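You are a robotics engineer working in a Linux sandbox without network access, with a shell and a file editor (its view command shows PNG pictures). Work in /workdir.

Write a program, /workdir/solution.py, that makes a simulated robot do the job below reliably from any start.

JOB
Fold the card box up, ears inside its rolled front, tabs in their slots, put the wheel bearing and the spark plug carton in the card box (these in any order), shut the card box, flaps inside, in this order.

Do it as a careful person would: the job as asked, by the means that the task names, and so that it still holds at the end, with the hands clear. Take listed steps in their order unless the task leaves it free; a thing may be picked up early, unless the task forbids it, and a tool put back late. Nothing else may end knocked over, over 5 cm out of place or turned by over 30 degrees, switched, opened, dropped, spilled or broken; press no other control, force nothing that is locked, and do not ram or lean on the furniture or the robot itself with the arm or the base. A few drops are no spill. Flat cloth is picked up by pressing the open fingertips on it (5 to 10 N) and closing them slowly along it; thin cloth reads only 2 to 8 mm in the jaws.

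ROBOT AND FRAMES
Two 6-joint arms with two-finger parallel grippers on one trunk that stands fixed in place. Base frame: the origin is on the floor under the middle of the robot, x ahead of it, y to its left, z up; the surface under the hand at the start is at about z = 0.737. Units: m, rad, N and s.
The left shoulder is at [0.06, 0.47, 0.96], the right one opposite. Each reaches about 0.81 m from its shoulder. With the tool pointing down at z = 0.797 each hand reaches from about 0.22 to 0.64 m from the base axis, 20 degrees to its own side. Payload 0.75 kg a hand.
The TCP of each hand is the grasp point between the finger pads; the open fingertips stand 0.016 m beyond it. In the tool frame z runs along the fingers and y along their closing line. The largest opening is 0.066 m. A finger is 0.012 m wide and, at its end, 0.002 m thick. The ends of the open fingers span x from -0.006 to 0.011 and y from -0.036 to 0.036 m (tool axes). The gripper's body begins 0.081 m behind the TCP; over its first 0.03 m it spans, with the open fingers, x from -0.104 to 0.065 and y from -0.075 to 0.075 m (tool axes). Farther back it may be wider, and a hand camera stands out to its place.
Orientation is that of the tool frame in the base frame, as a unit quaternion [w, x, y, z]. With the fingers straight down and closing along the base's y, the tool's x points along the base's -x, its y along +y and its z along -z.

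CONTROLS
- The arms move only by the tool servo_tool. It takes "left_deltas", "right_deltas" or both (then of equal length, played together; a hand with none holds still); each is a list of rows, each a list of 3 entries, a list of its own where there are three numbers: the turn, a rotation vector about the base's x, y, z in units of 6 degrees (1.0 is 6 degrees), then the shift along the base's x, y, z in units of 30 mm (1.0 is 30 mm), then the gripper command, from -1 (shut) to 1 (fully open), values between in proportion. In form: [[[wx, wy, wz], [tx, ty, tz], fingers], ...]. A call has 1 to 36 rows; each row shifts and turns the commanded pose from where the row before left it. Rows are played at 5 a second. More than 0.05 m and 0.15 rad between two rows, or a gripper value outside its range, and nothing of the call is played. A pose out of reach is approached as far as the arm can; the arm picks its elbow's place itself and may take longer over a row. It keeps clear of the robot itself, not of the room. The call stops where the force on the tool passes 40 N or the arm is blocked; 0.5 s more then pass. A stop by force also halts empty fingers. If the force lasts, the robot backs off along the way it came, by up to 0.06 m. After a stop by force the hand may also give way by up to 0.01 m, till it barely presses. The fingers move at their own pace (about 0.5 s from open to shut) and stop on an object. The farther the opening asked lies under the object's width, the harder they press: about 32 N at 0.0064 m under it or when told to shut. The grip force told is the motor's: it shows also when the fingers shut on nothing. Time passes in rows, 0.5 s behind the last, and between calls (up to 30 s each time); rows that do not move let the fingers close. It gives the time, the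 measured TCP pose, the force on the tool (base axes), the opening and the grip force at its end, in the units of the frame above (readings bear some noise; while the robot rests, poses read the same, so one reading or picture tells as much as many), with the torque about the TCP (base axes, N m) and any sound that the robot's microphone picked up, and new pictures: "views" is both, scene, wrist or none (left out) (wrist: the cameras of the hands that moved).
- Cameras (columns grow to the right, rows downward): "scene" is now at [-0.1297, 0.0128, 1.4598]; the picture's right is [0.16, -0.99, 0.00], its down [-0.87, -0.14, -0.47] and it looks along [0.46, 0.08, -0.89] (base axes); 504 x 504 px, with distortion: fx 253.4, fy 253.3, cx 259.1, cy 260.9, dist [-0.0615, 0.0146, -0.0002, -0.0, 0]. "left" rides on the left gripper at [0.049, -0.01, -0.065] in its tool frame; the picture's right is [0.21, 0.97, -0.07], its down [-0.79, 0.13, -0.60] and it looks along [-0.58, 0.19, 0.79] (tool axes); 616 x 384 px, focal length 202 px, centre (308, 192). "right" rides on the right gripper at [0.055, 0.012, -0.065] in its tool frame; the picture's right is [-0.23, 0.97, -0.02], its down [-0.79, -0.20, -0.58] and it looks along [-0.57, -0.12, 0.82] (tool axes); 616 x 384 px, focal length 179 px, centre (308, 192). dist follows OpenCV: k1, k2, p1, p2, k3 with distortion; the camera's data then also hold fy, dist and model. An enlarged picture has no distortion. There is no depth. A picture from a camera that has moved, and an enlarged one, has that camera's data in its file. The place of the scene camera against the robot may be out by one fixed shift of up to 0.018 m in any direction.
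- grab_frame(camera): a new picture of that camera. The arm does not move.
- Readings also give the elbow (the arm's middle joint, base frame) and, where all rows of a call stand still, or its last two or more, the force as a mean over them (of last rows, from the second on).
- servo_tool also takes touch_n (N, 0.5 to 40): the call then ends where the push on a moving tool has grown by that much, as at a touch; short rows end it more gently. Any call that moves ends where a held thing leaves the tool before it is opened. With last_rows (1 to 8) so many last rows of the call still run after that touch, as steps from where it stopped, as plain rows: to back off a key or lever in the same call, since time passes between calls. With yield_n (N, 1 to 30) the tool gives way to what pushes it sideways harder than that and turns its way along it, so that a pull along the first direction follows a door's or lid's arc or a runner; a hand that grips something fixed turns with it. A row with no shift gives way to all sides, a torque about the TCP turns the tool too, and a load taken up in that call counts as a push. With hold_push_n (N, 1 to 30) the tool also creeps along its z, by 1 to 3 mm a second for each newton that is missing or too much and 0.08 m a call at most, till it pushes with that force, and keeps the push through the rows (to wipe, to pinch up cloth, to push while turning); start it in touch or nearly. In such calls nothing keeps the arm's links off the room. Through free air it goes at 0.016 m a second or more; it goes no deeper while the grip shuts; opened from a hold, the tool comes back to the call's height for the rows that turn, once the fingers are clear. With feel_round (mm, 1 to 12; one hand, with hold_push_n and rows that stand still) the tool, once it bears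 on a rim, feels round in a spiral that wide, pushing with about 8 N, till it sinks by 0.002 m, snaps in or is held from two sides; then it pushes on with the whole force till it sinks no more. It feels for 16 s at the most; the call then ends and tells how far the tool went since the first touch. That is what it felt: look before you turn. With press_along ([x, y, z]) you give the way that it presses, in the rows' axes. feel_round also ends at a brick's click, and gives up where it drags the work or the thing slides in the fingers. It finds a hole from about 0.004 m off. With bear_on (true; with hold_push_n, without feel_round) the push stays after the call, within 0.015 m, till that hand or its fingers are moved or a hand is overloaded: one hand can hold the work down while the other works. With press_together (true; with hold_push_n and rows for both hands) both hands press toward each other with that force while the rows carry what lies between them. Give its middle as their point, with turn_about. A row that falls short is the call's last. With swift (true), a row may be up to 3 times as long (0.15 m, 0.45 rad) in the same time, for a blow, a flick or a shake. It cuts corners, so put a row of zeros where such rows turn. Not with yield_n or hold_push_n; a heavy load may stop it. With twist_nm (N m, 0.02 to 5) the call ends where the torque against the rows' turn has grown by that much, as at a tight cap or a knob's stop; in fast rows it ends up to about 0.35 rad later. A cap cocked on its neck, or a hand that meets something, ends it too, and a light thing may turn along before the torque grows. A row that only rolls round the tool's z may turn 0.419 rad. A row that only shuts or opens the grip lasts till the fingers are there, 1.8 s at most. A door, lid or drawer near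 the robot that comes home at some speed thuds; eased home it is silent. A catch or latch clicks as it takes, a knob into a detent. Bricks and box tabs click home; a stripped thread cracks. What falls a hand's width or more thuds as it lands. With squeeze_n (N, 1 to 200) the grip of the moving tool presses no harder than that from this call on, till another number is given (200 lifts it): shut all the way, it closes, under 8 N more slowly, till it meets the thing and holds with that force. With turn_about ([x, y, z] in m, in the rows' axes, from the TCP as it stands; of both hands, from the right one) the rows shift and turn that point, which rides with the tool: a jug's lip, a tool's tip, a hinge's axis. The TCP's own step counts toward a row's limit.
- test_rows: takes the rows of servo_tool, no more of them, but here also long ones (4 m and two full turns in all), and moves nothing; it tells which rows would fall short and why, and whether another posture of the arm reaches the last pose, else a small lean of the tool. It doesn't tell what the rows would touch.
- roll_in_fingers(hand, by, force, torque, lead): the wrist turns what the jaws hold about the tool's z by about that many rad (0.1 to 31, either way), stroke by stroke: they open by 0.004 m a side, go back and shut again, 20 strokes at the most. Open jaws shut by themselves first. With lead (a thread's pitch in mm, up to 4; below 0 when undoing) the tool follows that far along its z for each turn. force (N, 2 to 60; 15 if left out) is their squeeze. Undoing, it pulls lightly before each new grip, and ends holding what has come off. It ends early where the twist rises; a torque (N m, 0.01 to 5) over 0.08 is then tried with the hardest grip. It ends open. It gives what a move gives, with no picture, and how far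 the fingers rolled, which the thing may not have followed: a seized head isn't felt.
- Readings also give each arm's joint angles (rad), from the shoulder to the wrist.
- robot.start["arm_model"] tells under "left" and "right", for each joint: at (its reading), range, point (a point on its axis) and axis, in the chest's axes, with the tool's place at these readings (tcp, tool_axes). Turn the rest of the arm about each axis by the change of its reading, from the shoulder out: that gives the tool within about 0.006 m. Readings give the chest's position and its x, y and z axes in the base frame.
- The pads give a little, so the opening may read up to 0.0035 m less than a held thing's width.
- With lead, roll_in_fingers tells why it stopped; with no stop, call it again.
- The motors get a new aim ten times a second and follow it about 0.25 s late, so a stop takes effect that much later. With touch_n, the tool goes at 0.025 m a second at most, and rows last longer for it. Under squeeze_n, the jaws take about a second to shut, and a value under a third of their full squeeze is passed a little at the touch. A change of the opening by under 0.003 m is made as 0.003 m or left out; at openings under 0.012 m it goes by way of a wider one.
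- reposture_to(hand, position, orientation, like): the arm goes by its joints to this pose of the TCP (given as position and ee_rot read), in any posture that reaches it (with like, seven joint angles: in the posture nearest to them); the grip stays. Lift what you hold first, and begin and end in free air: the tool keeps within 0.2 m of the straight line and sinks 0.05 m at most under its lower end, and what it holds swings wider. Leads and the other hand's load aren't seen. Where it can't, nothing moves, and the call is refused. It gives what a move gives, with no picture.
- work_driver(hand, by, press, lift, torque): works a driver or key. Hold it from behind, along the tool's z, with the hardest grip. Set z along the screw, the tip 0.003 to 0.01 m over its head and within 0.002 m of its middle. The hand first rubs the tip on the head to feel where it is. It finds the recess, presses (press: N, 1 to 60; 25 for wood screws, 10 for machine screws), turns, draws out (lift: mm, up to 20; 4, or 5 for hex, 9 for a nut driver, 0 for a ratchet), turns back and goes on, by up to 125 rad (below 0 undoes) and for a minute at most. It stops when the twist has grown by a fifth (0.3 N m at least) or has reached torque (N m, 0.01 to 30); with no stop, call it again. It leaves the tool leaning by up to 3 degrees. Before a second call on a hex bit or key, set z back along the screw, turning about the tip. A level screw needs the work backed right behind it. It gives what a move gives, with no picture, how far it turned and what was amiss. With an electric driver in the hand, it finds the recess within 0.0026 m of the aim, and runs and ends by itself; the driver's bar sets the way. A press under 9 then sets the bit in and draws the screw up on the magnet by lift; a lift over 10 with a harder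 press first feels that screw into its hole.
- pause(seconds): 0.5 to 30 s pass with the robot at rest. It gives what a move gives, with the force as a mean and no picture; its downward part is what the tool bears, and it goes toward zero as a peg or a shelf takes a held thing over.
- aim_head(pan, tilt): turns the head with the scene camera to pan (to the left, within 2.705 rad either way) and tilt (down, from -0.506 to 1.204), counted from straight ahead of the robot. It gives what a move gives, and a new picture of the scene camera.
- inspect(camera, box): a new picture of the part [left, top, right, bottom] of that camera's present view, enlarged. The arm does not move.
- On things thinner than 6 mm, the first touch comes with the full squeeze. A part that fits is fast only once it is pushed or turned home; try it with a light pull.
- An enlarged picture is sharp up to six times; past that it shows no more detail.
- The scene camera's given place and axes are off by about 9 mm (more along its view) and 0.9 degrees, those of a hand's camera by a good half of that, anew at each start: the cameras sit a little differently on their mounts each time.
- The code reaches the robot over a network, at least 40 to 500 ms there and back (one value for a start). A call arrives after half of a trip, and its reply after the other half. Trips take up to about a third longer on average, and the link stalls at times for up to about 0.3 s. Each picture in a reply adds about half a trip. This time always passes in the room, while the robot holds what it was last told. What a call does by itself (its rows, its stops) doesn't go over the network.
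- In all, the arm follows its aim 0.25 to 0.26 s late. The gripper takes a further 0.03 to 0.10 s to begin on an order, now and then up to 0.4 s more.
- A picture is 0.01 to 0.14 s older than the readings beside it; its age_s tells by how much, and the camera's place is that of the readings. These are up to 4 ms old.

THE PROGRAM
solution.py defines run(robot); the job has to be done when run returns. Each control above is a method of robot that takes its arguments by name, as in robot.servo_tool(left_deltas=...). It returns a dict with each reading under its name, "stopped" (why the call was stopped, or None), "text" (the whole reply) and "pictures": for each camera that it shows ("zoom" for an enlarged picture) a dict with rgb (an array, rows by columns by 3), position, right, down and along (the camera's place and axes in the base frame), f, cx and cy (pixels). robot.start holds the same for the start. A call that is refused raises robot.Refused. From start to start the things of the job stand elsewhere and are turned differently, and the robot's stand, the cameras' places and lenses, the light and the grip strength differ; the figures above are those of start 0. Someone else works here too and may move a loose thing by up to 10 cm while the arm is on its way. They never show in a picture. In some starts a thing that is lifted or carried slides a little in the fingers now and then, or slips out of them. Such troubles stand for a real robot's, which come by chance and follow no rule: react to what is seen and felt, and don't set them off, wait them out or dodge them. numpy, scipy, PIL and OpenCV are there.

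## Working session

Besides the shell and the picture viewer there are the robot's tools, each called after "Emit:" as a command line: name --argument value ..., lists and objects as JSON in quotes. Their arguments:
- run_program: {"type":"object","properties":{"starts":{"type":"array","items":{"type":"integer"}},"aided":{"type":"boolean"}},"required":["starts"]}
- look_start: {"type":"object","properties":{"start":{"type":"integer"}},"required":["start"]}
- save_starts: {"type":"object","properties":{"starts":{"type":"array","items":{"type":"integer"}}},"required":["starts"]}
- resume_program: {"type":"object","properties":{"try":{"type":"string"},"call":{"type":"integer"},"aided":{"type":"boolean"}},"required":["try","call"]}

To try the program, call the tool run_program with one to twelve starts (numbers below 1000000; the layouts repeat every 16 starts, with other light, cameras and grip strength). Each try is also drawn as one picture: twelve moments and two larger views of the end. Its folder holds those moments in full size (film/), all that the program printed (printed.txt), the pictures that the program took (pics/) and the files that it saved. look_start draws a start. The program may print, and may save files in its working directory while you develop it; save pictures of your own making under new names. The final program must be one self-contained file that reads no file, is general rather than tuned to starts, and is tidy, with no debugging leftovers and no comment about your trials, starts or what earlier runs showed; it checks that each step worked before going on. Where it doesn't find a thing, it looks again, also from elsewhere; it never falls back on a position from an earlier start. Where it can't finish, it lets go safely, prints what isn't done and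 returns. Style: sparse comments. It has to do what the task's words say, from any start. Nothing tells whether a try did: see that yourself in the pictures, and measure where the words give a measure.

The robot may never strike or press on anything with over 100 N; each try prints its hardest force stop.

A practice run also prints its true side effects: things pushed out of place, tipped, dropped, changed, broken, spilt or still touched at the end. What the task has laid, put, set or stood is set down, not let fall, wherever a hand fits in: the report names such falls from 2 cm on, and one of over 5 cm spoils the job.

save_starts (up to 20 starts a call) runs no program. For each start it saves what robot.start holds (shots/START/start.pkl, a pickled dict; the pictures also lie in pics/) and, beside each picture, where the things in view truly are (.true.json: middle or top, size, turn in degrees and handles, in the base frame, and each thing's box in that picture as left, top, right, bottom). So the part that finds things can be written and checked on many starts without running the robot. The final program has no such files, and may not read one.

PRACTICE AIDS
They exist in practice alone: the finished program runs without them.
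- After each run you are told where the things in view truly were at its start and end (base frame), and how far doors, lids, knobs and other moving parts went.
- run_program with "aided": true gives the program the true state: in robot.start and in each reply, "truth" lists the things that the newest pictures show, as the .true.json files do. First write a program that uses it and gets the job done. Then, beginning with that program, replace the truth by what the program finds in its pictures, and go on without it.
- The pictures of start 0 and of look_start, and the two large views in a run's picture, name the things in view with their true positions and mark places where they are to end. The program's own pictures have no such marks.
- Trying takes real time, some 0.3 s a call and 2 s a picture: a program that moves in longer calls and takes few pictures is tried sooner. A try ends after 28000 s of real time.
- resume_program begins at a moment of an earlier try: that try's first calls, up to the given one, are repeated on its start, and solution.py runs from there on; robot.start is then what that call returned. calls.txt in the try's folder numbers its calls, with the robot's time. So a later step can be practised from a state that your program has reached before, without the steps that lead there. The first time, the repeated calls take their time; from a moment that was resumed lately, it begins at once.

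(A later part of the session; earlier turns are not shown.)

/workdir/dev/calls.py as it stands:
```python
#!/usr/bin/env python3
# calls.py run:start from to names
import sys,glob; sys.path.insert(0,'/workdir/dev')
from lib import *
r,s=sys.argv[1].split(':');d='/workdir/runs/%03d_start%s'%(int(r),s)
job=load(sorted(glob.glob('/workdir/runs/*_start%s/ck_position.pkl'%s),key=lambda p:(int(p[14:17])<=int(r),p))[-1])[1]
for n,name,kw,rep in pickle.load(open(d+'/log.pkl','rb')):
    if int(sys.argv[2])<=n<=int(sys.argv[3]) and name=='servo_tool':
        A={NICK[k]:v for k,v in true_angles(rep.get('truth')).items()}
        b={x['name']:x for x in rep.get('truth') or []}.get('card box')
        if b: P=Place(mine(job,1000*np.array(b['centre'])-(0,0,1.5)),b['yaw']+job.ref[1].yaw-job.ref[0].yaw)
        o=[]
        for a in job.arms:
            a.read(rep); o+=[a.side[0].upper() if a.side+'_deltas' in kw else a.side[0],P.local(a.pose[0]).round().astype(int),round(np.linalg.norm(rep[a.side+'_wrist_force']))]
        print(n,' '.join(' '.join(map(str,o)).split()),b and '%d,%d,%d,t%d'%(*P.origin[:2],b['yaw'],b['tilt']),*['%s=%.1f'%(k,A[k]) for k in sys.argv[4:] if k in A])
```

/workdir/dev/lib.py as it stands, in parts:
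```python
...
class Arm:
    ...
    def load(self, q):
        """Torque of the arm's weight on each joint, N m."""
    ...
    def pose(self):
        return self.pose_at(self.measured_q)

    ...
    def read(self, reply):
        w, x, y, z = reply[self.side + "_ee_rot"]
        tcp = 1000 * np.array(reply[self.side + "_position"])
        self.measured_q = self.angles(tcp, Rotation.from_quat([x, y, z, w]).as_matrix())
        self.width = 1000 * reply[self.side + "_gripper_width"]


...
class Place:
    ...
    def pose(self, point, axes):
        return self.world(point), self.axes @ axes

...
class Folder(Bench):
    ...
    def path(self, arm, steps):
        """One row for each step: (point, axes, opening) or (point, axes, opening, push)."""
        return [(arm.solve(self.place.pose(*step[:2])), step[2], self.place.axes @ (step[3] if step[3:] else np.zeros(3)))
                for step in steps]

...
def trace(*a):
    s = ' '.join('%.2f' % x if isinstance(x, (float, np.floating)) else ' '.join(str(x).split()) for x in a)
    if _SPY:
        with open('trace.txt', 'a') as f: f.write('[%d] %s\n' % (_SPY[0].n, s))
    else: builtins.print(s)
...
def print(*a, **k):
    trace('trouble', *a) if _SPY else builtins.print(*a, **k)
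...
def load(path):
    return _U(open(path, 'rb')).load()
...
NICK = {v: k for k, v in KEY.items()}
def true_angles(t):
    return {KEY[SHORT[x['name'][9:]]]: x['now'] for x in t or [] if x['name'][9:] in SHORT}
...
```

Emit:
run_program --starts '[32,33,40,41,43,47]' --aided true

```text
start 32: the program ran to its end; ended at 1094 s after 473 calls; force stops 0; side effects: none; picture: runs/066_start32/film.png
truly, at the start (base frame, m): card box middle [0.423, 0.146, 0.739], turned 38.0 degrees; wheel bearing middle [0.293, -0.05, 0.746], turned -118.0 degrees; card box inside top [0.422, 0.148, 0.74], turned 38.0 degrees; spark plug carton middle [0.527, -0.037, 0.748], turned 27.0 degrees; card box back wall middle [0.365, 0.222, 0.739], turned to -0.0 degrees (shut 90.0, open 0.0); card box left back ear middle [0.282, 0.157, 0.739], turned to 0.0 degrees (shut 90.0, open 0.0); card box left front ear middle [0.399, 0.005, 0.739], turned to -0.0 degrees (shut 90.0, open 0.0); card box left side middle [0.34, 0.082, 0.739], turned to -0.0 degrees (shut 90.0, open 0.0); card box lid middle [0.309, 0.294, 0.739], turned to -0.0 degrees (shut 90.0, open 0.0); card box right back ear middle [0.448, 0.286, 0.739], turned to 0.0 degrees (shut 90.0, open 0.0); card box right side middle [0.507, 0.211, 0.739], turned to -0.0 degrees (shut 90.0, open 0.0); card box left lid wing middle [0.232, 0.238, 0.739], turned to 0.0 degrees (shut 90.0, open 0.0); card box right lid wing middle [0.383, 0.354, 0.739], turned to 0.0 degrees (shut 90.0, open 0.0); card box front wall middle [0.482, 0.071, 0.739], turned to -0.0 degrees (shut 90.0, open 0.0); blue fuse middle [0.489, -0.243, 0.764], turned -94.0 degrees; card box wall top middle [0.498, 0.049, 0.739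], turned to -0.0 degrees (shut 90.0, open 0.0)
truly, at the end (base frame, m): card box middle [0.383, -0.011, 0.739], turned 3.0 degrees; wheel bearing middle [0.3, -0.21, 0.746], turned -118.0 degrees; card box inside top [0.383, -0.009, 0.74], turned 3.0 degrees; spark plug carton middle [0.53, -0.168, 0.748], turned 16.0 degrees; card box lid flap middle [0.375, 0.151, 0.906], turned to 57.2 degrees (shut 90.0, open 0.0); card box lid middle [0.377, 0.127, 0.831], turned to 14.9 degrees (shut 90.0, open 0.0); card box right lid wing middle [0.452, 0.117, 0.842], turned to 96.8 degrees (shut 90.0, open 0.0); card box left lid wing middle [0.302, 0.109, 0.842], turned to 94.2 degrees (shut 90.0, open 0.0); card box back wall middle [0.379, 0.077, 0.756], turned to 45.5 degrees (shut 90.0, open 0.0); card box right back ear middle [0.435, 0.058, 0.763], turned to 94.8 degrees (shut 90.0, open 0.0); card box left back ear middle [0.325, 0.054, 0.763], turned to 91.8 degrees (shut 90.0, open 0.0); card box right side middle [0.465, -0.007, 0.763], turned to 89.8 degrees (shut 90.0, open 0.0); card box left side middle [0.302, -0.015, 0.763], turned to 89.0 degrees (shut 90.0, open 0.0); red fuse middle [0.485, -0.287, 0.764], turned -94.0 degrees; blue fuse middle [0.489, -0.243, 0.764], turned -94.0 degrees; box leaflet middle [0.692, 0.235, 0.87], turned -75.0 degrees
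truly, parts that move: card box back wall turns from 90 (shut) to 0 (open) degrees: -0 at the start, -1.1 to 90.6 on the way, 45.5 at the end; card box left back ear turns from 90 (shut) to 0 (open) degrees: 0 at the start, -27.9 to 156.2 on the way, 91.8 at the end; card box left front ear turns from 90 (shut) to 0 (open) degrees: -0 at the start, -27.9 to 151.6 on the way, 89.6 at the end; card box left side turns from 90 (shut) to 0 (open) degrees: -0 at the start, -0 to 146.6 on the way, 89 at the end; card box lid turns from 90 (shut) to 0 (open) degrees: -0 at the start, -0.5 to 32.3 on the way, 14.9 at the end; card box right back ear turns from 90 (shut) to 0 (open) degrees: 0 at the start, -39.5 to 161 on the way, 94.8 at the end; card box right side turns from 90 (shut) to 0 (open) degrees: -0 at the start, -0 to 149.4 on the way, 89.8 at the end; card box left lid wing turns from 90 (shut) to 0 (open) degrees: 0 at the start, 0 to 158.2 on the way, 94.2 at the end

start 33: the program ran to its end; ended at 1360 s after 562 calls; force stops 0; side effects: none; picture: runs/066_start33/film.png
truly, at the start (base frame, m): card box middle [0.49, 0.035, 0.744], turned -5.0 degrees; wheel bearing middle [0.304, -0.149, 0.751], turned -113.0 degrees; card box inside top [0.491, 0.037, 0.746], turned -5.0 degrees; spark plug carton middle [0.566, -0.212, 0.754], turned 6.0 degrees; card box left back ear middle [0.394, 0.14, 0.744], turned to 0.0 degrees (shut 90.0, open 0.0); card box left lid wing middle [0.413, 0.232, 0.744], turned to 0.0 degrees (shut 90.0, open 0.0); card box left side middle [0.385, 0.045, 0.744], turned to -0.0 degrees (shut 90.0, open 0.0); card box back wall middle [0.499, 0.131, 0.744], turned to -0.0 degrees (shut 90.0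, open 0.0); card box lid middle [0.507, 0.221, 0.744], turned to -0.0 degrees (shut 90.0, open 0.0); card box lid flap middle [0.515, 0.307, 0.744], turned to 0.0 degrees (shut 90.0, open 0.0); card box inner wall middle [0.477, -0.114, 0.744], turned to 0.0 degrees (shut 90.0, open 0.0); card box left front ear middle [0.377, -0.052, 0.744], turned to -0.0 degrees (shut 90.0, open 0.0); card box right back ear middle [0.604, 0.121, 0.744], turned to 0.0 degrees (shut 90.0, open 0.0); card box wall top middle [0.479, -0.087, 0.744], turned to -0.0 degrees (shut 90.0, open 0.0); card box right lid wing middle [0.602, 0.215, 0.744], turned to 0.0 degrees (shut 90.0, open 0.0); card box front wall middle [0.482, -0.06, 0.744], turned to -0.0 degrees (shut 90.0, open 0.0)
truly, at the end (base frame, m): card box middle [0.38, -0.017, 0.744], turned 2.0 degrees; card box inside top [0.38, -0.016, 0.746], turned 2.0 degrees; spark plug carton middle [0.417, -0.009, 0.757], turned 92.0 degrees; card box wall top middle [0.382, -0.086, 0.793], turned to 81.4 degrees (shut 90.0, open 0.0); card box front wall middle [0.382, -0.089, 0.768], turned to 89.5 degrees (shut 90.0, open 0.0); card box inner wall middle [0.382, -0.082, 0.77], turned to 97.7 degrees (shut 90.0, open 0.0); card box lid flap middle [0.382, -0.078, 0.768], turned to 85.6 degrees (shut 90.0, open 0.0); card box lid middle [0.38, -0.011, 0.79], turned to 94.2 degrees (shut 90.0, open 0.0); card box right lid wing middle [0.454, -0.01, 0.772], turned to 97.8 degrees (shut 90.0, open 0.0); card box right side middle [0.461, -0.014, 0.768], turned to 89.5 degrees (shut 90.0, open 0.0); card box left lid wing middle [0.304, -0.016, 0.772], turned to 94.0 degrees (shut 90.0, open 0.0); card box left side middle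 [0.298, -0.02, 0.768], turned to 89.5 degrees (shut 90.0, open 0.0); card box back wall middle [0.377, 0.055, 0.768], turned to 87.8 degrees (shut 90.0, open 0.0); card box right back ear middle [0.432, 0.053, 0.768], turned to 89.4 degrees (shut 90.0, open 0.0); card box left back ear middle [0.323, 0.049, 0.768], turned to 90.1 degrees (shut 90.0, open 0.0); polishing arbor middle [0.487, 0.494, 0.784], turned -32.0 degrees
truly, parts that move: card box left back ear turns from 90 (shut) to 0 (open) degrees: 0 at the start, -31.6 to 158.1 on the way, 90.1 at the end; card box left lid wing turns from 90 (shut) to 0 (open) degrees: 0 at the start, 0 to 158.2 on the way, 94 at the end; card box left side turns from 90 (shut) to 0 (open) degrees: -0 at the start, -0 to 147.5 on the way, 89.5 at the end; card box back wall turns from 90 (shut) to 0 (open) degrees: -0 at the start, -3.5 to 90.7 on the way, 87.8 at the end; card box lid turns from 90 (shut) to 0 (open) degrees: -0 at the start, -0.6 to 94.2 on the way, 94.2 at the end; card box lid flap turns from 90 (shut) to 0 (open) degrees: 0 at the start, 0 to 106.4 on the way, 85.6 at the end; card box inner wall turns from 90 (shut) to 0 (open) degrees: 0 at the start, 0 to 109.3 on the way, 97.7 at the end; card box left front ear turns from 90 (shut) to 0 (open) degrees: -0 at the start, -31.6 to 150.7 on the way, 89.6 at the end

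start 40: the program ran to its end; ended at 1153 s after 459 calls; force stops 0; side effects: none; picture: runs/066_start40/film.png
truly, at the start (base frame, m): card box middle [0.319, 0.039, 0.746], turned 19.0 degrees; wheel bearing middle [0.279, -0.16, 0.754], turned -93.0 degrees; card box inside top [0.318, 0.04, 0.748], turned 19.0 degrees; spark plug carton middle [0.557, -0.161, 0.757], turned -172.0 degrees; card box back wall middle [0.288, 0.129, 0.746], turned to -0.0 degrees (shut 90.0, open 0.0); card box left side middle [0.219, 0.004, 0.746], turned to -0.0 degrees (shut 90.0, open 0.0); card box left back ear middle [0.188, 0.094, 0.746], turned to 0.0 degrees (shut 90.0, open 0.0); green fuse middle [0.456, -0.381, 0.771], turned -55.0 degrees; card box inner wall middle [0.368, -0.103, 0.746], turned to 0.0 degrees (shut 90.0, open 0.0); blue fuse middle [0.41, -0.413, 0.771], turned -55.0 degrees; card box right side middle [0.419, 0.073, 0.746], turned to -0.0 degrees (shut 90.0, open 0.0); card box right back ear middle [0.388, 0.163, 0.746], turned to 0.0 degrees (shut 90.0, open 0.0); card box front wall middle [0.35, -0.052, 0.746], turned to -0.0 degrees (shut 90.0, open 0.0); orange fuse middle [0.502, -0.349, 0.771], turned -55.0 degrees; card box lid middle [0.258, 0.215, 0.746], turned to -0.0 degrees (shut 90.0, open 0.0); card box left lid wing middle [0.167, 0.187, 0.746], turned to 0.0 degrees (shut 90.0, open 0.0)
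truly, at the end (base frame, m): card box middle [0.388, -0.012, 0.746], turned 2.0 degrees; wheel bearing middle [0.465, -0.176, 0.754], turned -93.0 degrees; card box inside top [0.388, -0.011, 0.748], turned 2.0 degrees; spark plug carton middle [0.557, -0.161, 0.757], turned -172.0 degrees; card box lid flap middle [0.382, 0.15, 0.913], turned to 57.5 degrees (shut 90.0, open 0.0); card box lid middle [0.383, 0.126, 0.838], turned to 14.7 degrees (shut 90.0, open 0.0); card box right lid wing middle [0.458, 0.115, 0.85], turned to 97.4 degrees (shut 90.0, open 0.0); card box left lid wing middle [0.309, 0.109, 0.85], turned to 96.3 degrees (shut 90.0, open 0.0); card box back wall middle [0.385, 0.076, 0.764], turned to 45.4 degrees (shut 90.0, open 0.0); card box right back ear middle [0.441, 0.055, 0.77], turned to 95.1 degrees (shut 90.0, open 0.0); card box left back ear middle [0.332, 0.053, 0.77], turned to 91.5 degrees (shut 90.0, open 0.0); blue fuse middle [0.41, -0.413, 0.771], turned -55.0 degrees; green fuse middle [0.456, -0.381, 0.771], turned -55.0 degrees; card box right side middle [0.47, -0.009, 0.77], turned to 89.7 degrees (shut 90.0, open 0.0); card box left side middle [0.307, -0.015, 0.77], turned to 90.2 degrees (shut 90.0, open 0.0); red fuse middle [0.434, -0.448, 0.771], turned -55.0 degrees
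truly, parts that move: card box back wall turns from 90 (shut) to 0 (open) degrees: -0 at the start, -1.4 to 90.6 on the way, 45.4 at the end; card box left side turns from 90 (shut) to 0 (open) degrees: -0 at the start, -0 to 147.3 on the way, 90.2 at the end; card box left back ear turns from 90 (shut) to 0 (open) degrees: 0 at the start, -31 to 156.2 on the way, 91.5 at the end; card box inner wall turns from 90 (shut) to 0 (open) degrees: 0 at the start, 0 to 109.4 on the way, 98.1 at the end; card box right side turns from 90 (shut) to 0 (open) degrees: -0 at the start, -0 to 146.5 on the way, 89.7 at the end; card box right back ear turns from 90 (shut) to 0 (open) degrees: 0 at the start, -27.9 to 161.5 on the way, 95.1 at the end; card box front wall turns from 90 (shut) to 0 (open) degrees: -0 at the start, -0 to 90.5 on the way, 89.5 at the end; card box lid turns from 90 (shut) to 0 (open) degrees: -0 at the start, -0.1 to 32 on the way, 14.7 at the end

start 41: the program ran to its end; ended at 1242 s after 554 calls; force stops 0; side effects: none; picture: runs/066_start41/film.png
truly, at the start (base frame, m): card box middle [0.392, 0.179, 0.742], turned 17.0 degrees; wheel bearing middle [0.413, -0.1, 0.75], turned -71.0 degrees; card box inside top [0.392, 0.18, 0.744], turned 17.0 degrees; spark plug carton middle [0.503, -0.096, 0.752], turned -73.0 degrees; card box left side middle [0.291, 0.148, 0.742], turned to -0.0 degrees (shut 90.0, open 0.0); card box left front ear middle [0.32, 0.055, 0.742], turned to -0.0 degrees (shut 90.0, open 0.0); card box front wall middle [0.42, 0.087, 0.742], turned to -0.0 degrees (shut 90.0, open 0.0); card box left back ear middle [0.263, 0.239, 0.742], turned to 0.0 degrees (shut 90.0, open 0.0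); card box wall top middle [0.428, 0.061, 0.742], turned to -0.0 degrees (shut 90.0, open 0.0); card box back wall middle [0.364, 0.27, 0.742], turned to -0.0 degrees (shut 90.0, open 0.0); card box inner wall middle [0.436, 0.035, 0.742], turned to 0.0 degrees (shut 90.0, open 0.0); card box right side middle [0.493, 0.21, 0.742], turned to -0.0 degrees (shut 90.0, open 0.0); card box right front ear middle [0.521, 0.116, 0.742], turned to -0.0 degrees (shut 90.0, open 0.0); card box left lid wing middle [0.246, 0.332, 0.742], turned to 0.0 degrees (shut 90.0, open 0.0); card box right back ear middle [0.465, 0.301, 0.742], turned to 0.0 degrees (shut 90.0, open 0.0); card box lid middle [0.338, 0.357, 0.742], turned to -0.0 degrees (shut 90.0, open 0.0)
truly, at the end (base frame, m): card box middle [0.392, -0.016, 0.742], turned -2.0 degrees; card box inside top [0.393, -0.014, 0.744], turned -2.0 degrees; card box wall top middle [0.39, -0.084, 0.791], turned to 80.2 degrees (shut 90.0, open 0.0); card box front wall middle [0.39, -0.087, 0.767], turned to 89.5 degrees (shut 90.0, open 0.0); card box inner wall middle [0.39, -0.08, 0.768], turned to 98.8 degrees (shut 90.0, open 0.0); card box lid flap middle [0.391, -0.076, 0.768], turned to 85.9 degrees (shut 90.0, open 0.0); card box lid middle [0.393, -0.008, 0.789], turned to 93.8 degrees (shut 90.0, open 0.0); red fuse middle [0.544, -0.249, 0.767], turned -116.0 degrees; blue fuse middle [0.563, -0.21, 0.767], turned -116.0 degrees; card box right lid wing middle [0.467, -0.013, 0.771], turned to 97.7 degrees (shut 90.0, open 0.0); card box right side middle [0.474, -0.018, 0.767], turned to 89.4 degrees (shut 90.0, open 0.0); card box left lid wing middle [0.317, -0.009, 0.771], turned to 93.9 degrees (shut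 90.0, open 0.0); card box left side middle [0.311, -0.013, 0.767], turned to 90.5 degrees (shut 90.0, open 0.0); card box back wall middle [0.395, 0.057, 0.767], turned to 87.5 degrees (shut 90.0, open 0.0); card box right back ear middle [0.449, 0.051, 0.767], turned to 89.6 degrees (shut 90.0, open 0.0); card box left back ear middle [0.34, 0.055, 0.766], turned to 89.5 degrees (shut 90.0, open 0.0)
truly, parts that move: card box left side turns from 90 (shut) to 0 (open) degrees: -0 at the start, -0 to 146.8 on the way, 90.5 at the end; card box left front ear turns from 90 (shut) to 0 (open) degrees: -0 at the start, -27.9 to 154.6 on the way, 89.6 at the end; card box front wall turns from 90 (shut) to 0 (open) degrees: -0 at the start, -0 to 90.6 on the way, 89.5 at the end; card box left back ear turns from 90 (shut) to 0 (open) degrees: 0 at the start, -27.9 to 157.5 on the way, 89.5 at the end; card box wall top turns from 90 (shut) to 0 (open) degrees: -0 at the start, -0.2 to 97.4 on the way, 80.2 at the end; card box back wall turns from 90 (shut) to 0 (open) degrees: -0 at the start, -1.8 to 90.6 on the way, 87.5 at the end; card box inner wall turns from 90 (shut) to 0 (open) degrees: 0 at the start, 0 to 109.3 on the way, 98.8 at the end; card box right side turns from 90 (shut) to 0 (open) degrees: -0 at the start, -0 to 144.5 on the way, 89.4 at the end

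start 43: the program ran to its end; ended at 1134 s after 507 calls; force stops 0; side effects: none; picture: runs/066_start43/film.png
truly, at the start (base frame, m): card box middle [0.344, 0.068, 0.741], turned 2.0 degrees; wheel bearing middle [0.358, -0.134, 0.748], turned 15.0 degrees; card box inside top [0.344, 0.07, 0.742], turned 2.0 degrees; spark plug carton middle [0.492, -0.079, 0.75], turned 16.0 degrees; card box inner wall middle [0.349, -0.082, 0.741], turned to 0.0 degrees (shut 90.0, open 0.0); card box wall top middle [0.348, -0.055, 0.741], turned to -0.0 degrees (shut 90.0, open 0.0); card box front wall middle [0.347, -0.028, 0.741], turned to -0.0 degrees (shut 90.0, open 0.0); card box left front ear middle [0.242, -0.033, 0.741], turned to -0.0 degrees (shut 90.0, open 0.0); card box back wall middle [0.341, 0.164, 0.741], turned to -0.0 degrees (shut 90.0, open 0.0); card box right front ear middle [0.452, -0.026, 0.741], turned to -0.0 degrees (shut 90.0, open 0.0); blue fuse middle [0.474, -0.276, 0.767], turned -86.0 degrees; card box left back ear middle [0.236, 0.16, 0.741], turned to 0.0 degrees (shut 90.0, open 0.0); card box lid middle [0.339, 0.254, 0.741], turned to -0.0 degrees (shut 90.0, open 0.0); card box left side middle [0.238, 0.065, 0.741], turned to -0.0 degrees (shut 90.0, open 0.0); card box right back ear middle [0.447, 0.166, 0.741], turned to 0.0 degrees (shut 90.0, open 0.0); card box left lid wing middle [0.243, 0.254, 0.741], turned to 0.0 degrees (shut 90.0, open 0.0)
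truly, at the end (base frame, m): card box middle [0.387, -0.002, 0.741], turned 1.0 degrees; wheel bearing middle [0.402, -0.225, 0.748], turned 15.0 degrees; card box inside top [0.387, -0.001, 0.742], turned 1.0 degrees; spark plug carton middle [0.512, -0.123, 0.75], turned 16.0 degrees; card box lid flap middle [0.383, 0.158, 0.909], turned to 56.4 degrees (shut 90.0, open 0.0); card box lid middle [0.384, 0.135, 0.833], turned to 15.7 degrees (shut 90.0, open 0.0); card box right lid wing middle [0.459, 0.122, 0.845], turned to 96.9 degrees (shut 90.0, open 0.0); card box left lid wing middle [0.308, 0.119, 0.845], turned to 93.1 degrees (shut 90.0, open 0.0); card box back wall middle [0.385, 0.086, 0.758], turned to 45.6 degrees (shut 90.0, open 0.0); card box right back ear middle [0.44, 0.065, 0.765], turned to 95.7 degrees (shut 90.0, open 0.0); card box left back ear middle [0.331, 0.063, 0.764], turned to 93.2 degrees (shut 90.0, open 0.0); card box right side middle [0.469, 0.0, 0.765], turned to 88.8 degrees (shut 90.0, open 0.0); card box left side middle [0.306, -0.004, 0.765], turned to 90.4 degrees (shut 90.0, open 0.0); red fuse middle [0.478, -0.323, 0.767], turned -86.0 degrees; blue fuse middle [0.474, -0.276, 0.767], turned -86.0 degrees; card box wall top middle [0.389, -0.071, 0.789], turned to 79.8 degrees (shut 90.0, open 0.0)
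truly, parts that move: card box inner wall turns from 90 (shut) to 0 (open) degrees: 0 at the start, 0 to 109.3 on the way, 99.2 at the end; card box wall top turns from 90 (shut) to 0 (open) degrees: -0 at the start, -0.2 to 97.8 on the way, 79.8 at the end; card box front wall turns from 90 (shut) to 0 (open) degrees: -0 at the start, -0 to 90.5 on the way, 89.5 at the end; card box left front ear turns from 90 (shut) to 0 (open) degrees: -0 at the start, -25.4 to 151.6 on the way, 89.6 at the end; card box back wall turns from 90 (shut) to 0 (open) degrees: -0 at the start, -1.7 to 90.7 on the way, 45.6 at the end; card box right front ear turns from 90 (shut) to 0 (open) degrees: -0 at the start, -27.9 to 151.2 on the way, 89.6 at the end; card box left back ear turns from 90 (shut) to 0 (open) degrees: 0 at the start, -25.3 to 158.4 on the way, 93.2 at the end; card box lid turns from 90 (shut) to 0 (open) degrees: -0 at the start, -0.2 to 33.6 on the way, 15.7 at the end

start 47: the program ran to its end; ended at 226 s after 133 calls; force stops 0; side effects: none; picture: runs/066_start47/film.png
truly, at the start (base frame, m): card box middle [0.339, 0.115, 0.747], turned 7.0 degrees; wheel bearing middle [0.325, -0.135, 0.755], turned -115.0 degrees; card box inside top [0.339, 0.117, 0.749], turned 7.0 degrees; spark plug carton middle [0.56, -0.093, 0.757], turned -62.0 degrees; card box right back ear middle [0.431, 0.223, 0.747], turned to 0.0 degrees (shut 90.0, open 0.0); card box right lid wing middle [0.409, 0.315, 0.747], turned to 0.0 degrees (shut 90.0, open 0.0); card box back wall middle [0.327, 0.21, 0.747], turned to -0.0 degrees (shut 90.0, open 0.0); card box right side middle [0.444, 0.129, 0.747], turned to -0.0 degrees (shut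 90.0, open 0.0); card box lid middle [0.315, 0.3, 0.747], turned to -0.0 degrees (shut 90.0, open 0.0); card box lid flap middle [0.304, 0.385, 0.747], turned to 0.0 degrees (shut 90.0, open 0.0); box leaflet middle [0.704, 0.278, 0.879], turned -81.0 degrees; card box right front ear middle [0.457, 0.032, 0.747], turned to -0.0 degrees (shut 90.0, open 0.0); card box left back ear middle [0.222, 0.196, 0.747], turned to 0.0 degrees (shut 90.0, open 0.0); card box left lid wing middle [0.22, 0.291, 0.747], turned to 0.0 degrees (shut 90.0, open 0.0); card box front wall middle [0.352, 0.02, 0.747], turned to -0.0 degrees (shut 90.0, open 0.0); card box left front ear middle [0.247, 0.005, 0.747], turned to -0.0 degrees (shut 90.0, open 0.0)
truly, at the end (base frame, m): card box middle [0.389, 0.072, 0.748], turned -3.0 degrees; wheel bearing middle [0.446, -0.234, 0.755], turned -116.0 degrees; card box inside top [0.389, 0.073, 0.749], turned -3.0 degrees; spark plug carton middle [0.56, -0.093, 0.757], turned -62.0 degrees; card box right back ear middle [0.499, 0.162, 0.748], turned to -0.0 degrees (shut 90.0, open 0.0); card box left front ear middle [0.279, -0.021, 0.748], turned to 0.0 degrees (shut 90.0, open 0.0); card box right side middle [0.494, 0.067, 0.748], turned to -0.0 degrees (shut 90.0, open 0.0); card box left side middle [0.283, 0.076, 0.747], turned to -0.0 degrees (shut 90.0, open 0.0); card box right lid wing middle [0.493, 0.256, 0.748], turned to 0.0 degrees (shut 90.0, open 0.0); card box front wall middle [0.384, -0.024, 0.748], turned to 0.0 degrees (shut 90.0, open 0.0); card box back wall middle [0.393, 0.167, 0.748], turned to -0.0 degrees (shut 90.0, open 0.0); card box wall top middle [0.383, -0.051, 0.748], turned to -0.0 degrees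 (shut 90.0, open 0.0); card box inner wall middle [0.382, -0.078, 0.748], turned to -0.0 degrees (shut 90.0, open 0.0); card box lid middle [0.397, 0.258, 0.747], turned to 0.0 degrees (shut 90.0, open 0.0); card box right front ear middle [0.49, -0.031, 0.748], turned to 0.0 degrees (shut 90.0, open 0.0); card box left back ear middle [0.288, 0.172, 0.748], turned to 0.0 degrees (shut 90.0, open 0.0)
truly, parts that move: card box right back ear turns from 90 (shut) to 0 (open) degrees: 0 at the start, 0 to 0 on the way, -0 at the end; card box right lid wing turns from 90 (shut) to 0 (open) degrees: 0 at the start, 0 to 0 on the way, 0 at the end; card box back wall turns from 90 (shut) to 0 (open) degrees: -0 at the start, -0 to -0 on the way, -0 at the end; card box right side turns from 90 (shut) to 0 (open) degrees: -0 at the start, -0 to -0 on the way, -0 at the end; card box lid turns from 90 (shut) to 0 (open) degrees: -0 at the start, -0 to -0 on the way, 0 at the end; card box lid flap turns from 90 (shut) to 0 (open) degrees: 0 at the start, 0 to 0 on the way, 0 at the end; card box right front ear turns from 90 (shut) to 0 (open) degrees: -0 at the start, -0 to -0 on the way, 0 at the end; card box left back ear turns from 90 (shut) to 0 (open) degrees: 0 at the start, 0 to 0 on the way, 0 at the end
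```

```bash
cd /workdir && ./s 66 | sed -E 's/\[[0-9]+\]SEEN [^;]*;//g; s/ +/ /g; s/ the readings are from after the stop//g' | cut -c1-1100; grep -h "SEEN" runs/066*/trace.txt | awk '{print $3}' | sort -n | head -5 | xargs; for f in runs/066*/trace.txt; do grep peek $f | cut -d' ' -f3,5- | xargs; done
```

```text
== 066_start32 04_23:11 grip[27] grip[41] fS=10 fS=87 nS=13 nS=85 fFE=86 nFE=86 WT=11 FW=39 [288]TEXT 'heard: click click'; [289]note clicks 2 0 4; nBE=93 fBE=95 nW=15 fW=14 FL=14 nW=94 fW=94 FL=54 BW=11 BW=40 [473]EXC 'main' 1914 'stages' 1884 'pack' 1922 'peek' 1286 'swing' 297 'play' 262 Failed'the right hand cannot reach its work';
== 066_start33 04_23:11 grip[27] fS=5 fS=12 fS=86 nS=13 nS=86 fFE=84 nFE=86 WT=13 FW=37 [305]TEXT 'heard: click click'; [306]note clicks 2 0 12; nBE=94 fBE=95 nW=14 fW=6 fW=15 FL=12 nW=93 fW=95 FL=54 BW=12 BW=44 grip[518] grip[531] [549]note lag 0.01 -2.81; [555]note tucked 105 95 87; LID=92
== 066_start40 04_23:11 grip[27] fS=11 fS=85 nS=13 nS=86 fFE=85 nFE=89 WT=10 FW=38 [274]TEXT 'heard: click click'; [275]note clicks 2 0 4; nBE=94 fBE=95 nW=13 fW=17 FL=13 nW=95 fW=94 FL=53 BW=11 BW=45 [459]EXC 'main' 1914 'stages' 1884 'pack' 1922 'peek' 1286 'swing' 297 'play' 262 Failed'the right hand cannot reach its work';
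== 066_start41 04_23:11 grip[27] grip[41] fS=0 fS=10 fS=84 nS=13 nS=86 fFE=93 nFE=90 WT=13 FW=37 [317]TEXT 'heard: click click'; [318]note clicks 2 0 12; nBE=94 fBE=94 nW=14 fW=14 FL=13 nW=93 fW=96 FL=52 BW=11 BW=40 grip[510] grip[523] [541]note lag -0.77 -2.78; [547]note tucked 105 95 87; LID=94
== 066_start43 04_23:11 [24]trouble Moving the bearing again: the bearing has moved.; grip[35] grip[49] fS=11 fS=85 nS=12 nS=84 fFE=85 nFE=87 WT=13 FW=34 [321]TEXT 'heard: click click'; [323]note clicks 2 -30 12; nBE=95 fBE=96 nW=13 fW=13 FL=14 nW=92 fW=94 FL=52 BW=9 BW=44 [507]EXC 'main' 1914 'stages' 1884 'pack' 1922 'peek' 1286 'swing' 297 'play' 262 Failed'the right hand cannot reach its work';
== 066_start47 04_23:11 grip[27] [43]TEXT "right hand out of reach approached as far as the arm can: row 4 row 4: the arm would meet the robot's body; short by 0.004 m and 0.0 rad"; [43]trouble Sliding the box again: a move fell short.; [60]TEXT "right hand out of reach approached as far as the arm can: row 4 row 4: the arm would meet the robot's body; short by 0.003 m and 0.0 rad"; [60]trouble Sliding the box again: a move fell short.; [77]TEXT "right hand out of reach approached as far as the arm can: row 4 row 4: the arm would meet the robot's body; short by 0.003 m and 0.0 rad"; [77]trouble Sliding the box again: a move fell short.; [94]TEXT "right hand out of reach approached as far as the arm can: row 4 row 4: the arm would meet the robot's body; short by 0.003 m and 0.0 rad"; [94]trouble Sliding the box again: a move fell short.; [111]TEXT "right hand out of reach approached as far as the arm can: row 5 row 5: the arm would meet the robot's body; short by 0.003 m and 0.0 rad"; [111]trouble Sliding the box again: a move fell short.; [133]EXC 'main' 1914 'stages' 1884 'position'
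0.55 0.56 0.57 0.59 0.61
bearing [ 300. -211.] [-0.7 1.7] carton None None [(main, (stages, 1884), (pack, 1922), (peek, 1286), (swing, 297), (play, 262)] Failed(the right hand cannot reach its work)

bearing [ 459. -180.] [ 0.3 -0.4] carton None None [(main, (stages, 1884), (pack, 1922), (peek, 1286), (swing, 297), (play, 262)] Failed(the right hand cannot reach its work)

bearing None None carton None None [(main, (stages, 1884), (pack, 1922), (peek, 1286), (swing, 297), (play, 262)] Failed(the right hand cannot reach its work)
```

```bash
cd /workdir && python3 dev/calls.py 66:43 285 323 FW WT IW | sed -E 's/ [lL] \[[^]]*\] [0-9]+//; s/ +/ /g' ; python3 dev/calls.py 66:41 304 318 FW WT IW | sed -E 's/ [lL] \[[^]]*\] [0-9]+//; s/ +/ /g'; python3 dev/calls.py 66:40 270 275 FW WT IW | sed -E 's/ [lL] \[[^]]*\] [0-9]+//; s/ +/ /g'; grep -h "note clicks" runs/05*/trace.txt runs/06*/trace.txt | cut -d' ' -f4- | sort | uniq -c | xargs -d'\n'
```

```text
285 R [ 10 -149 130] 16 396,72,-3,t0 FW=38.6 WT=3.5 IW=13.1
288 R [ 2 -182 109] 14 396,72,-3,t0 FW=38.6 WT=3.4 IW=13.1
289 R [ 4 -164 33] 13 396,72,-3,t0 FW=38.6 WT=3.4 IW=13.1
290 R [ 1 -56 41] 18 396,72,-3,t0 FW=90.5 WT=69.1 IW=30.4
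291 R [ -1 -59 15] 25 396,72,-3,t0 FW=90.5 WT=97.8 IW=52.9
292 R [ 0 -64 15] 17 396,72,-3,t0 FW=88.6 WT=85.3 IW=79.0
293 R [ 0 -64 15] 17 396,72,-3,t0 FW=88.6 WT=84.9 IW=79.6
294 R [ 1 -63 9] 11 396,72,-3,t0 FW=88.6 WT=85.0 IW=79.3
295 R [ 2 -63 9] 8 396,72,-3,t0 FW=88.6 WT=85.0 IW=79.3
296 R [ 0 -63 13] 22 396,72,-3,t0 FW=88.6 WT=84.7 IW=79.2
297 R [ 0 -64 13] 28 396,72,-3,t0 FW=88.6 WT=84.7 IW=79.8
298 R [ 0 -63 9] 20 396,72,-3,t0 FW=88.6 WT=84.6 IW=80.0
299 R [ -1 -63 4] 20 396,72,-3,t0 FW=88.6 WT=84.4 IW=80.1
300 R [ -2 -64 12] 23 396,72,-3,t0 FW=88.6 WT=83.0 IW=81.1
301 R [ -2 -64 12] 24 396,72,-3,t0 FW=88.7 WT=80.7 IW=86.0
302 R [ -2 -64 10] 29 396,72,-3,t0 FW=88.8 WT=77.8 IW=90.6
303 R [ -3 -64 4] 7 396,72,-3,t0 FW=88.8 WT=77.7 IW=90.6
304 R [ -4 -65 7] 16 396,72,-3,t0 FW=88.8 WT=77.8 IW=90.6
305 R [ -4 -66 9] 14 396,72,-3,t0 FW=89.3 WT=71.4 IW=101.8
306 R [ -4 -68 4] 27 396,72,-3,t0 FW=90.0 WT=69.4 IW=108.7
307 R [ -3 -68 4] 18 396,72,-3,t0 FW=89.8 WT=69.6 IW=108.5
308 R [ -3 -68 5] 10 396,72,-3,t0 FW=89.8 WT=69.6 IW=108.5
309 R [ -2 -66 13] 23 396,72,-3,t0 FW=89.8 WT=69.6 IW=108.5
310 R [ 20 -63 12] 31 399,74,-2,t0 FW=90.5 WT=73.5 IW=91.5
311 R [ 20 -65 12] 36 400,74,-2,t0 FW=90.5 WT=71.9 IW=98.2
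312 R [ 21 -66 4] 28 400,74,-2,t0 FW=89.3 WT=71.2 IW=102.4
313 R [ 21 -66 4] 18 400,74,-2,t0 FW=89.3 WT=71.0 IW=102.6
314 R [ 20 -66 6] 13 400,74,-2,t0 FW=89.4 WT=70.8 IW=103.1
315 R [ 20 -69 7] 13 400,74,-2,t0 FW=89.9 WT=70.8 IW=109.3
316 R [ 20 -68 4] 31 400,74,-2,t0 FW=90.5 WT=78.5 IW=101.9
317 R [ 20 -69 4] 29 400,74,-2,t0 FW=89.6 WT=78.9 IW=101.5
318 R [ 20 -69 4] 14 400,74,-2,t0 FW=89.6 WT=78.9 IW=101.5
319 R [ 22 -67 13] 6 400,74,-2,t0 FW=89.5 WT=78.7 IW=100.3
320 R [-24 -66 15] 21 400,74,-2,t0 FW=89.5 WT=78.8 IW=100.2
321 R [-24 -68 15] 19 400,74,-2,t0 FW=90.3 WT=79.4 IW=101.0
322 R [-27 -69 7] 17 400,74,-2,t0 FW=89.6 WT=79.6 IW=100.9
323 R [-26 -69 6] 13 399,74,-2,t0 FW=89.6 WT=79.6 IW=100.8
304 R [ 2 -164 33] 10 385,64,-3,t0 FW=38.3 WT=10.0 IW=7.8
305 R [ 2 -57 41] 10 385,64,-3,t0 FW=90.6 WT=80.3 IW=18.8
306 R [ -2 -60 8] 13 385,64,-3,t0 FW=90.0 WT=97.4 IW=59.5
307 R [ -3 -68 10] 16 385,64,-3,t0 FW=89.9 WT=70.8 IW=109.3
308 R [ -3 -68 10] 14 385,64,-3,t0 FW=89.9 WT=70.8 IW=109.3
309 R [ -2 -67 9] 18 385,64,-3,t0 FW=90.2 WT=73.3 IW=107.0
310 R [ -2 -69 9] 18 385,65,-3,t0 FW=90.0 WT=74.6 IW=105.7
311 R [ -3 -68 9] 31 385,64,-3,t0 FW=89.8 WT=74.7 IW=105.6
312 R [ -3 -68 9] 28 385,64,-3,t0 FW=89.8 WT=74.6 IW=105.7
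313 R [ -3 -68 8] 17 385,64,-3,t0 FW=89.9 WT=76.0 IW=104.3
314 R [ -3 -68 9] 6 385,64,-3,t0 FW=89.8 WT=76.8 IW=103.6
315 R [ -3 -68 9] 21 385,64,-3,t0 FW=89.7 WT=76.8 IW=103.6
316 R [ -3 -68 9] 23 385,64,-3,t0 FW=89.7 WT=76.8 IW=103.6
317 R [ -3 -68 6] 20 384,64,-3,t0 FW=90.0 WT=80.1 IW=100.4
318 R [ -2 -68 7] 9 384,64,-3,t0 FW=90.0 WT=80.1 IW=100.4
270 R [ 3 -57 40] 14 384,61,-4,t0 FW=90.5 WT=84.9 IW=14.1
271 R [ 0 -61 9] 11 384,61,-4,t0 FW=90.5 WT=97.8 IW=58.3
272 R [ -1 -69 11] 21 384,61,-4,t0 FW=90.0 WT=70.7 IW=109.4
273 R [ -1 -69 11] 14 384,61,-4,t0 FW=89.9 WT=70.7 IW=109.3
274 R [ 0 -69 4] 9 384,61,-4,t0 FW=89.6 WT=80.3 IW=100.1
275 R [ 0 -69 4] 9 384,61,-4,t0 FW=89.6 WT=80.3 IW=100.1
      1 2 -30 12       5 2 0 12      14 2 0 4       7 2 0 8
```

```bash
cd /workdir && cat > dev/d14.py <<'E'
import sys,glob; sys.path.insert(0,'/workdir/dev')
from lib import *
for d in sorted(sum([glob.glob('/workdir/runs/%03d_start*'%int(a)) for a in sys.argv[1:]],[])):
    log=[l for l in pickle.load(open(d+'/log.pkl','rb')) if l[1]=='servo_tool']
    k=next((i for i,l in enumerate(log) if l[2].get('squeeze_n')==4),None)
    if k is None: continue
    job=load(d+'/ck_position.pkl')[1];a=job.right;o=[]
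    for i in (k-4,k-2,k-1):
        A={NICK[n]:v for n,v in true_angles(log[i][3].get('truth')).items()};a.read(log[i][3])
        o+=['z%.0f w%.1f'%(a.pose[0][2]-job.place.origin[2],a.width)*(i>k-4),'%.0f/%.0f |'%(A.get('WT',-1),A.get('IW',-1))]
    print(d[-11:],*o,re.findall(r'note clicks (.*)',open(d+'/trace.txt').read()))
E
python3 dev/d14.py 55 56 62 66; ./t 66 41 110 150 | cut -c1-100;  ./t 66 41 215 245 | cut -c1-100; ./t 66 33 375 400 | cut -c1-100
```

```text
055_start10  6/12 | z12 w30.2 98/57 | z14 w8.6 72/108 | ['2 0 8']
055_start12  4/12 | z9 w30.8 98/57 | z10 w8.4 71/109 | ['2 0 4']
055_start13  11/6 | z11 w30.1 98/59 | z13 w8.5 71/109 | ['2 0 4']
055_start14  8/9 | z14 w30.2 97/56 | z14 w8.1 71/109 | ['2 0 4']
/055_start2  10/6 | z14 w30.4 98/57 | z15 w8.5 71/109 | ['2 0 4']
/055_start6  10/7 | z12 w30.5 98/60 | z14 w8.3 71/110 | ['2 0 4']
056_start16  11/4 | z13 w30.4 98/56 | z13 w15.0 75/95 | ['2 0 12']
056_start17  4/12 | z13 w32.0 98/53 | z15 w8.2 70/110 | ['2 0 12']
056_start24  11/6 | z12 w30.8 98/56 | z13 w8.7 71/109 | ['2 0 8']
056_start25  4/13 | z9 w30.7 97/60 | z11 w8.5 70/110 | ['2 0 8']
056_start27  1/14 | z10 w30.1 98/59 | z12 w8.4 71/109 | ['2 0 4']
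056_start31  13/1 | z11 w31.3 98/56 | z12 w8.7 71/109 | ['2 0 8']
062_start19  7/10 | z8 w30.3 98/56 | z8 w8.2 71/109 | ['2 0 12']
062_start23  1/13 | z7 w31.6 98/59 | z8 w9.0 71/109 | ['2 0 8']
062_start26  4/13 | z13 w30.2 98/57 | z14 w8.3 71/109 | ['2 0 4']
062_start28  6/11 | z15 w30.4 98/55 | z16 w8.4 71/109 | ['2 0 4']
062_start29  7/10 | z12 w31.0 98/58 | z14 w8.3 73/108 | ['2 0 4']
062_start30  4/12 | z11 w30.4 98/59 | z12 w8.4 70/110 | ['2 0 8']
066_start32  11/5 | z10 w30.2 98/59 | z11 w8.4 71/109 | ['2 0 4']
066_start33  7/10 | z12 w30.7 98/56 | z13 w8.3 71/109 | ['2 0 12']
066_start40  11/4 | z9 w31.0 98/58 | z11 w8.4 71/109 | ['2 0 4']
066_start41  10/8 | z8 w31.1 97/60 | z10 w8.4 71/109 | ['2 0 12']
066_start43  3/13 | z15 w29.4 98/53 | z15 w19.0 85/79 | ['2 -30 12']
== 066_start41 04_23:12
110 pry 398 75 742 -3 0
115 pried 397 74 742 -3 0
122 bent fS 0
128 look 396 73 742 -3 0
132 pry 412 71 790 -2 36 nS=6 fS=36 FW=4 BW=11 fW=4
137 pried 397 72 742 -2 0 nS=0 fS=12 FW=0 BW=0
144 look fW=0
144 bent fS 10
150 look 397 72 742 -3 0
== 066_start41 04_23:12
217 look 398 68 742 -3 0 nS=87 nFE=-13
217 bent nS 86
217 CHECKPOINT sides
219 look nBE=-13
223 look 398 67 742 -3 0
228 ear in 21.5 fFE=152
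239 look 396 69 742 -3 0 fFE=90
239 bent fFE 93
245 look 397 68 742 -3 0
== 066_start33 04_23:12
377 look 384 -10 744 0 0
382 tilted 395 -11 784 0 24 LID=4 fW=24
393 look 386 -10 744 1 0 IW=98 LID=0 fW=7
393 bent fW 6
398 look 386 -8 744 1 0 WT=82
```

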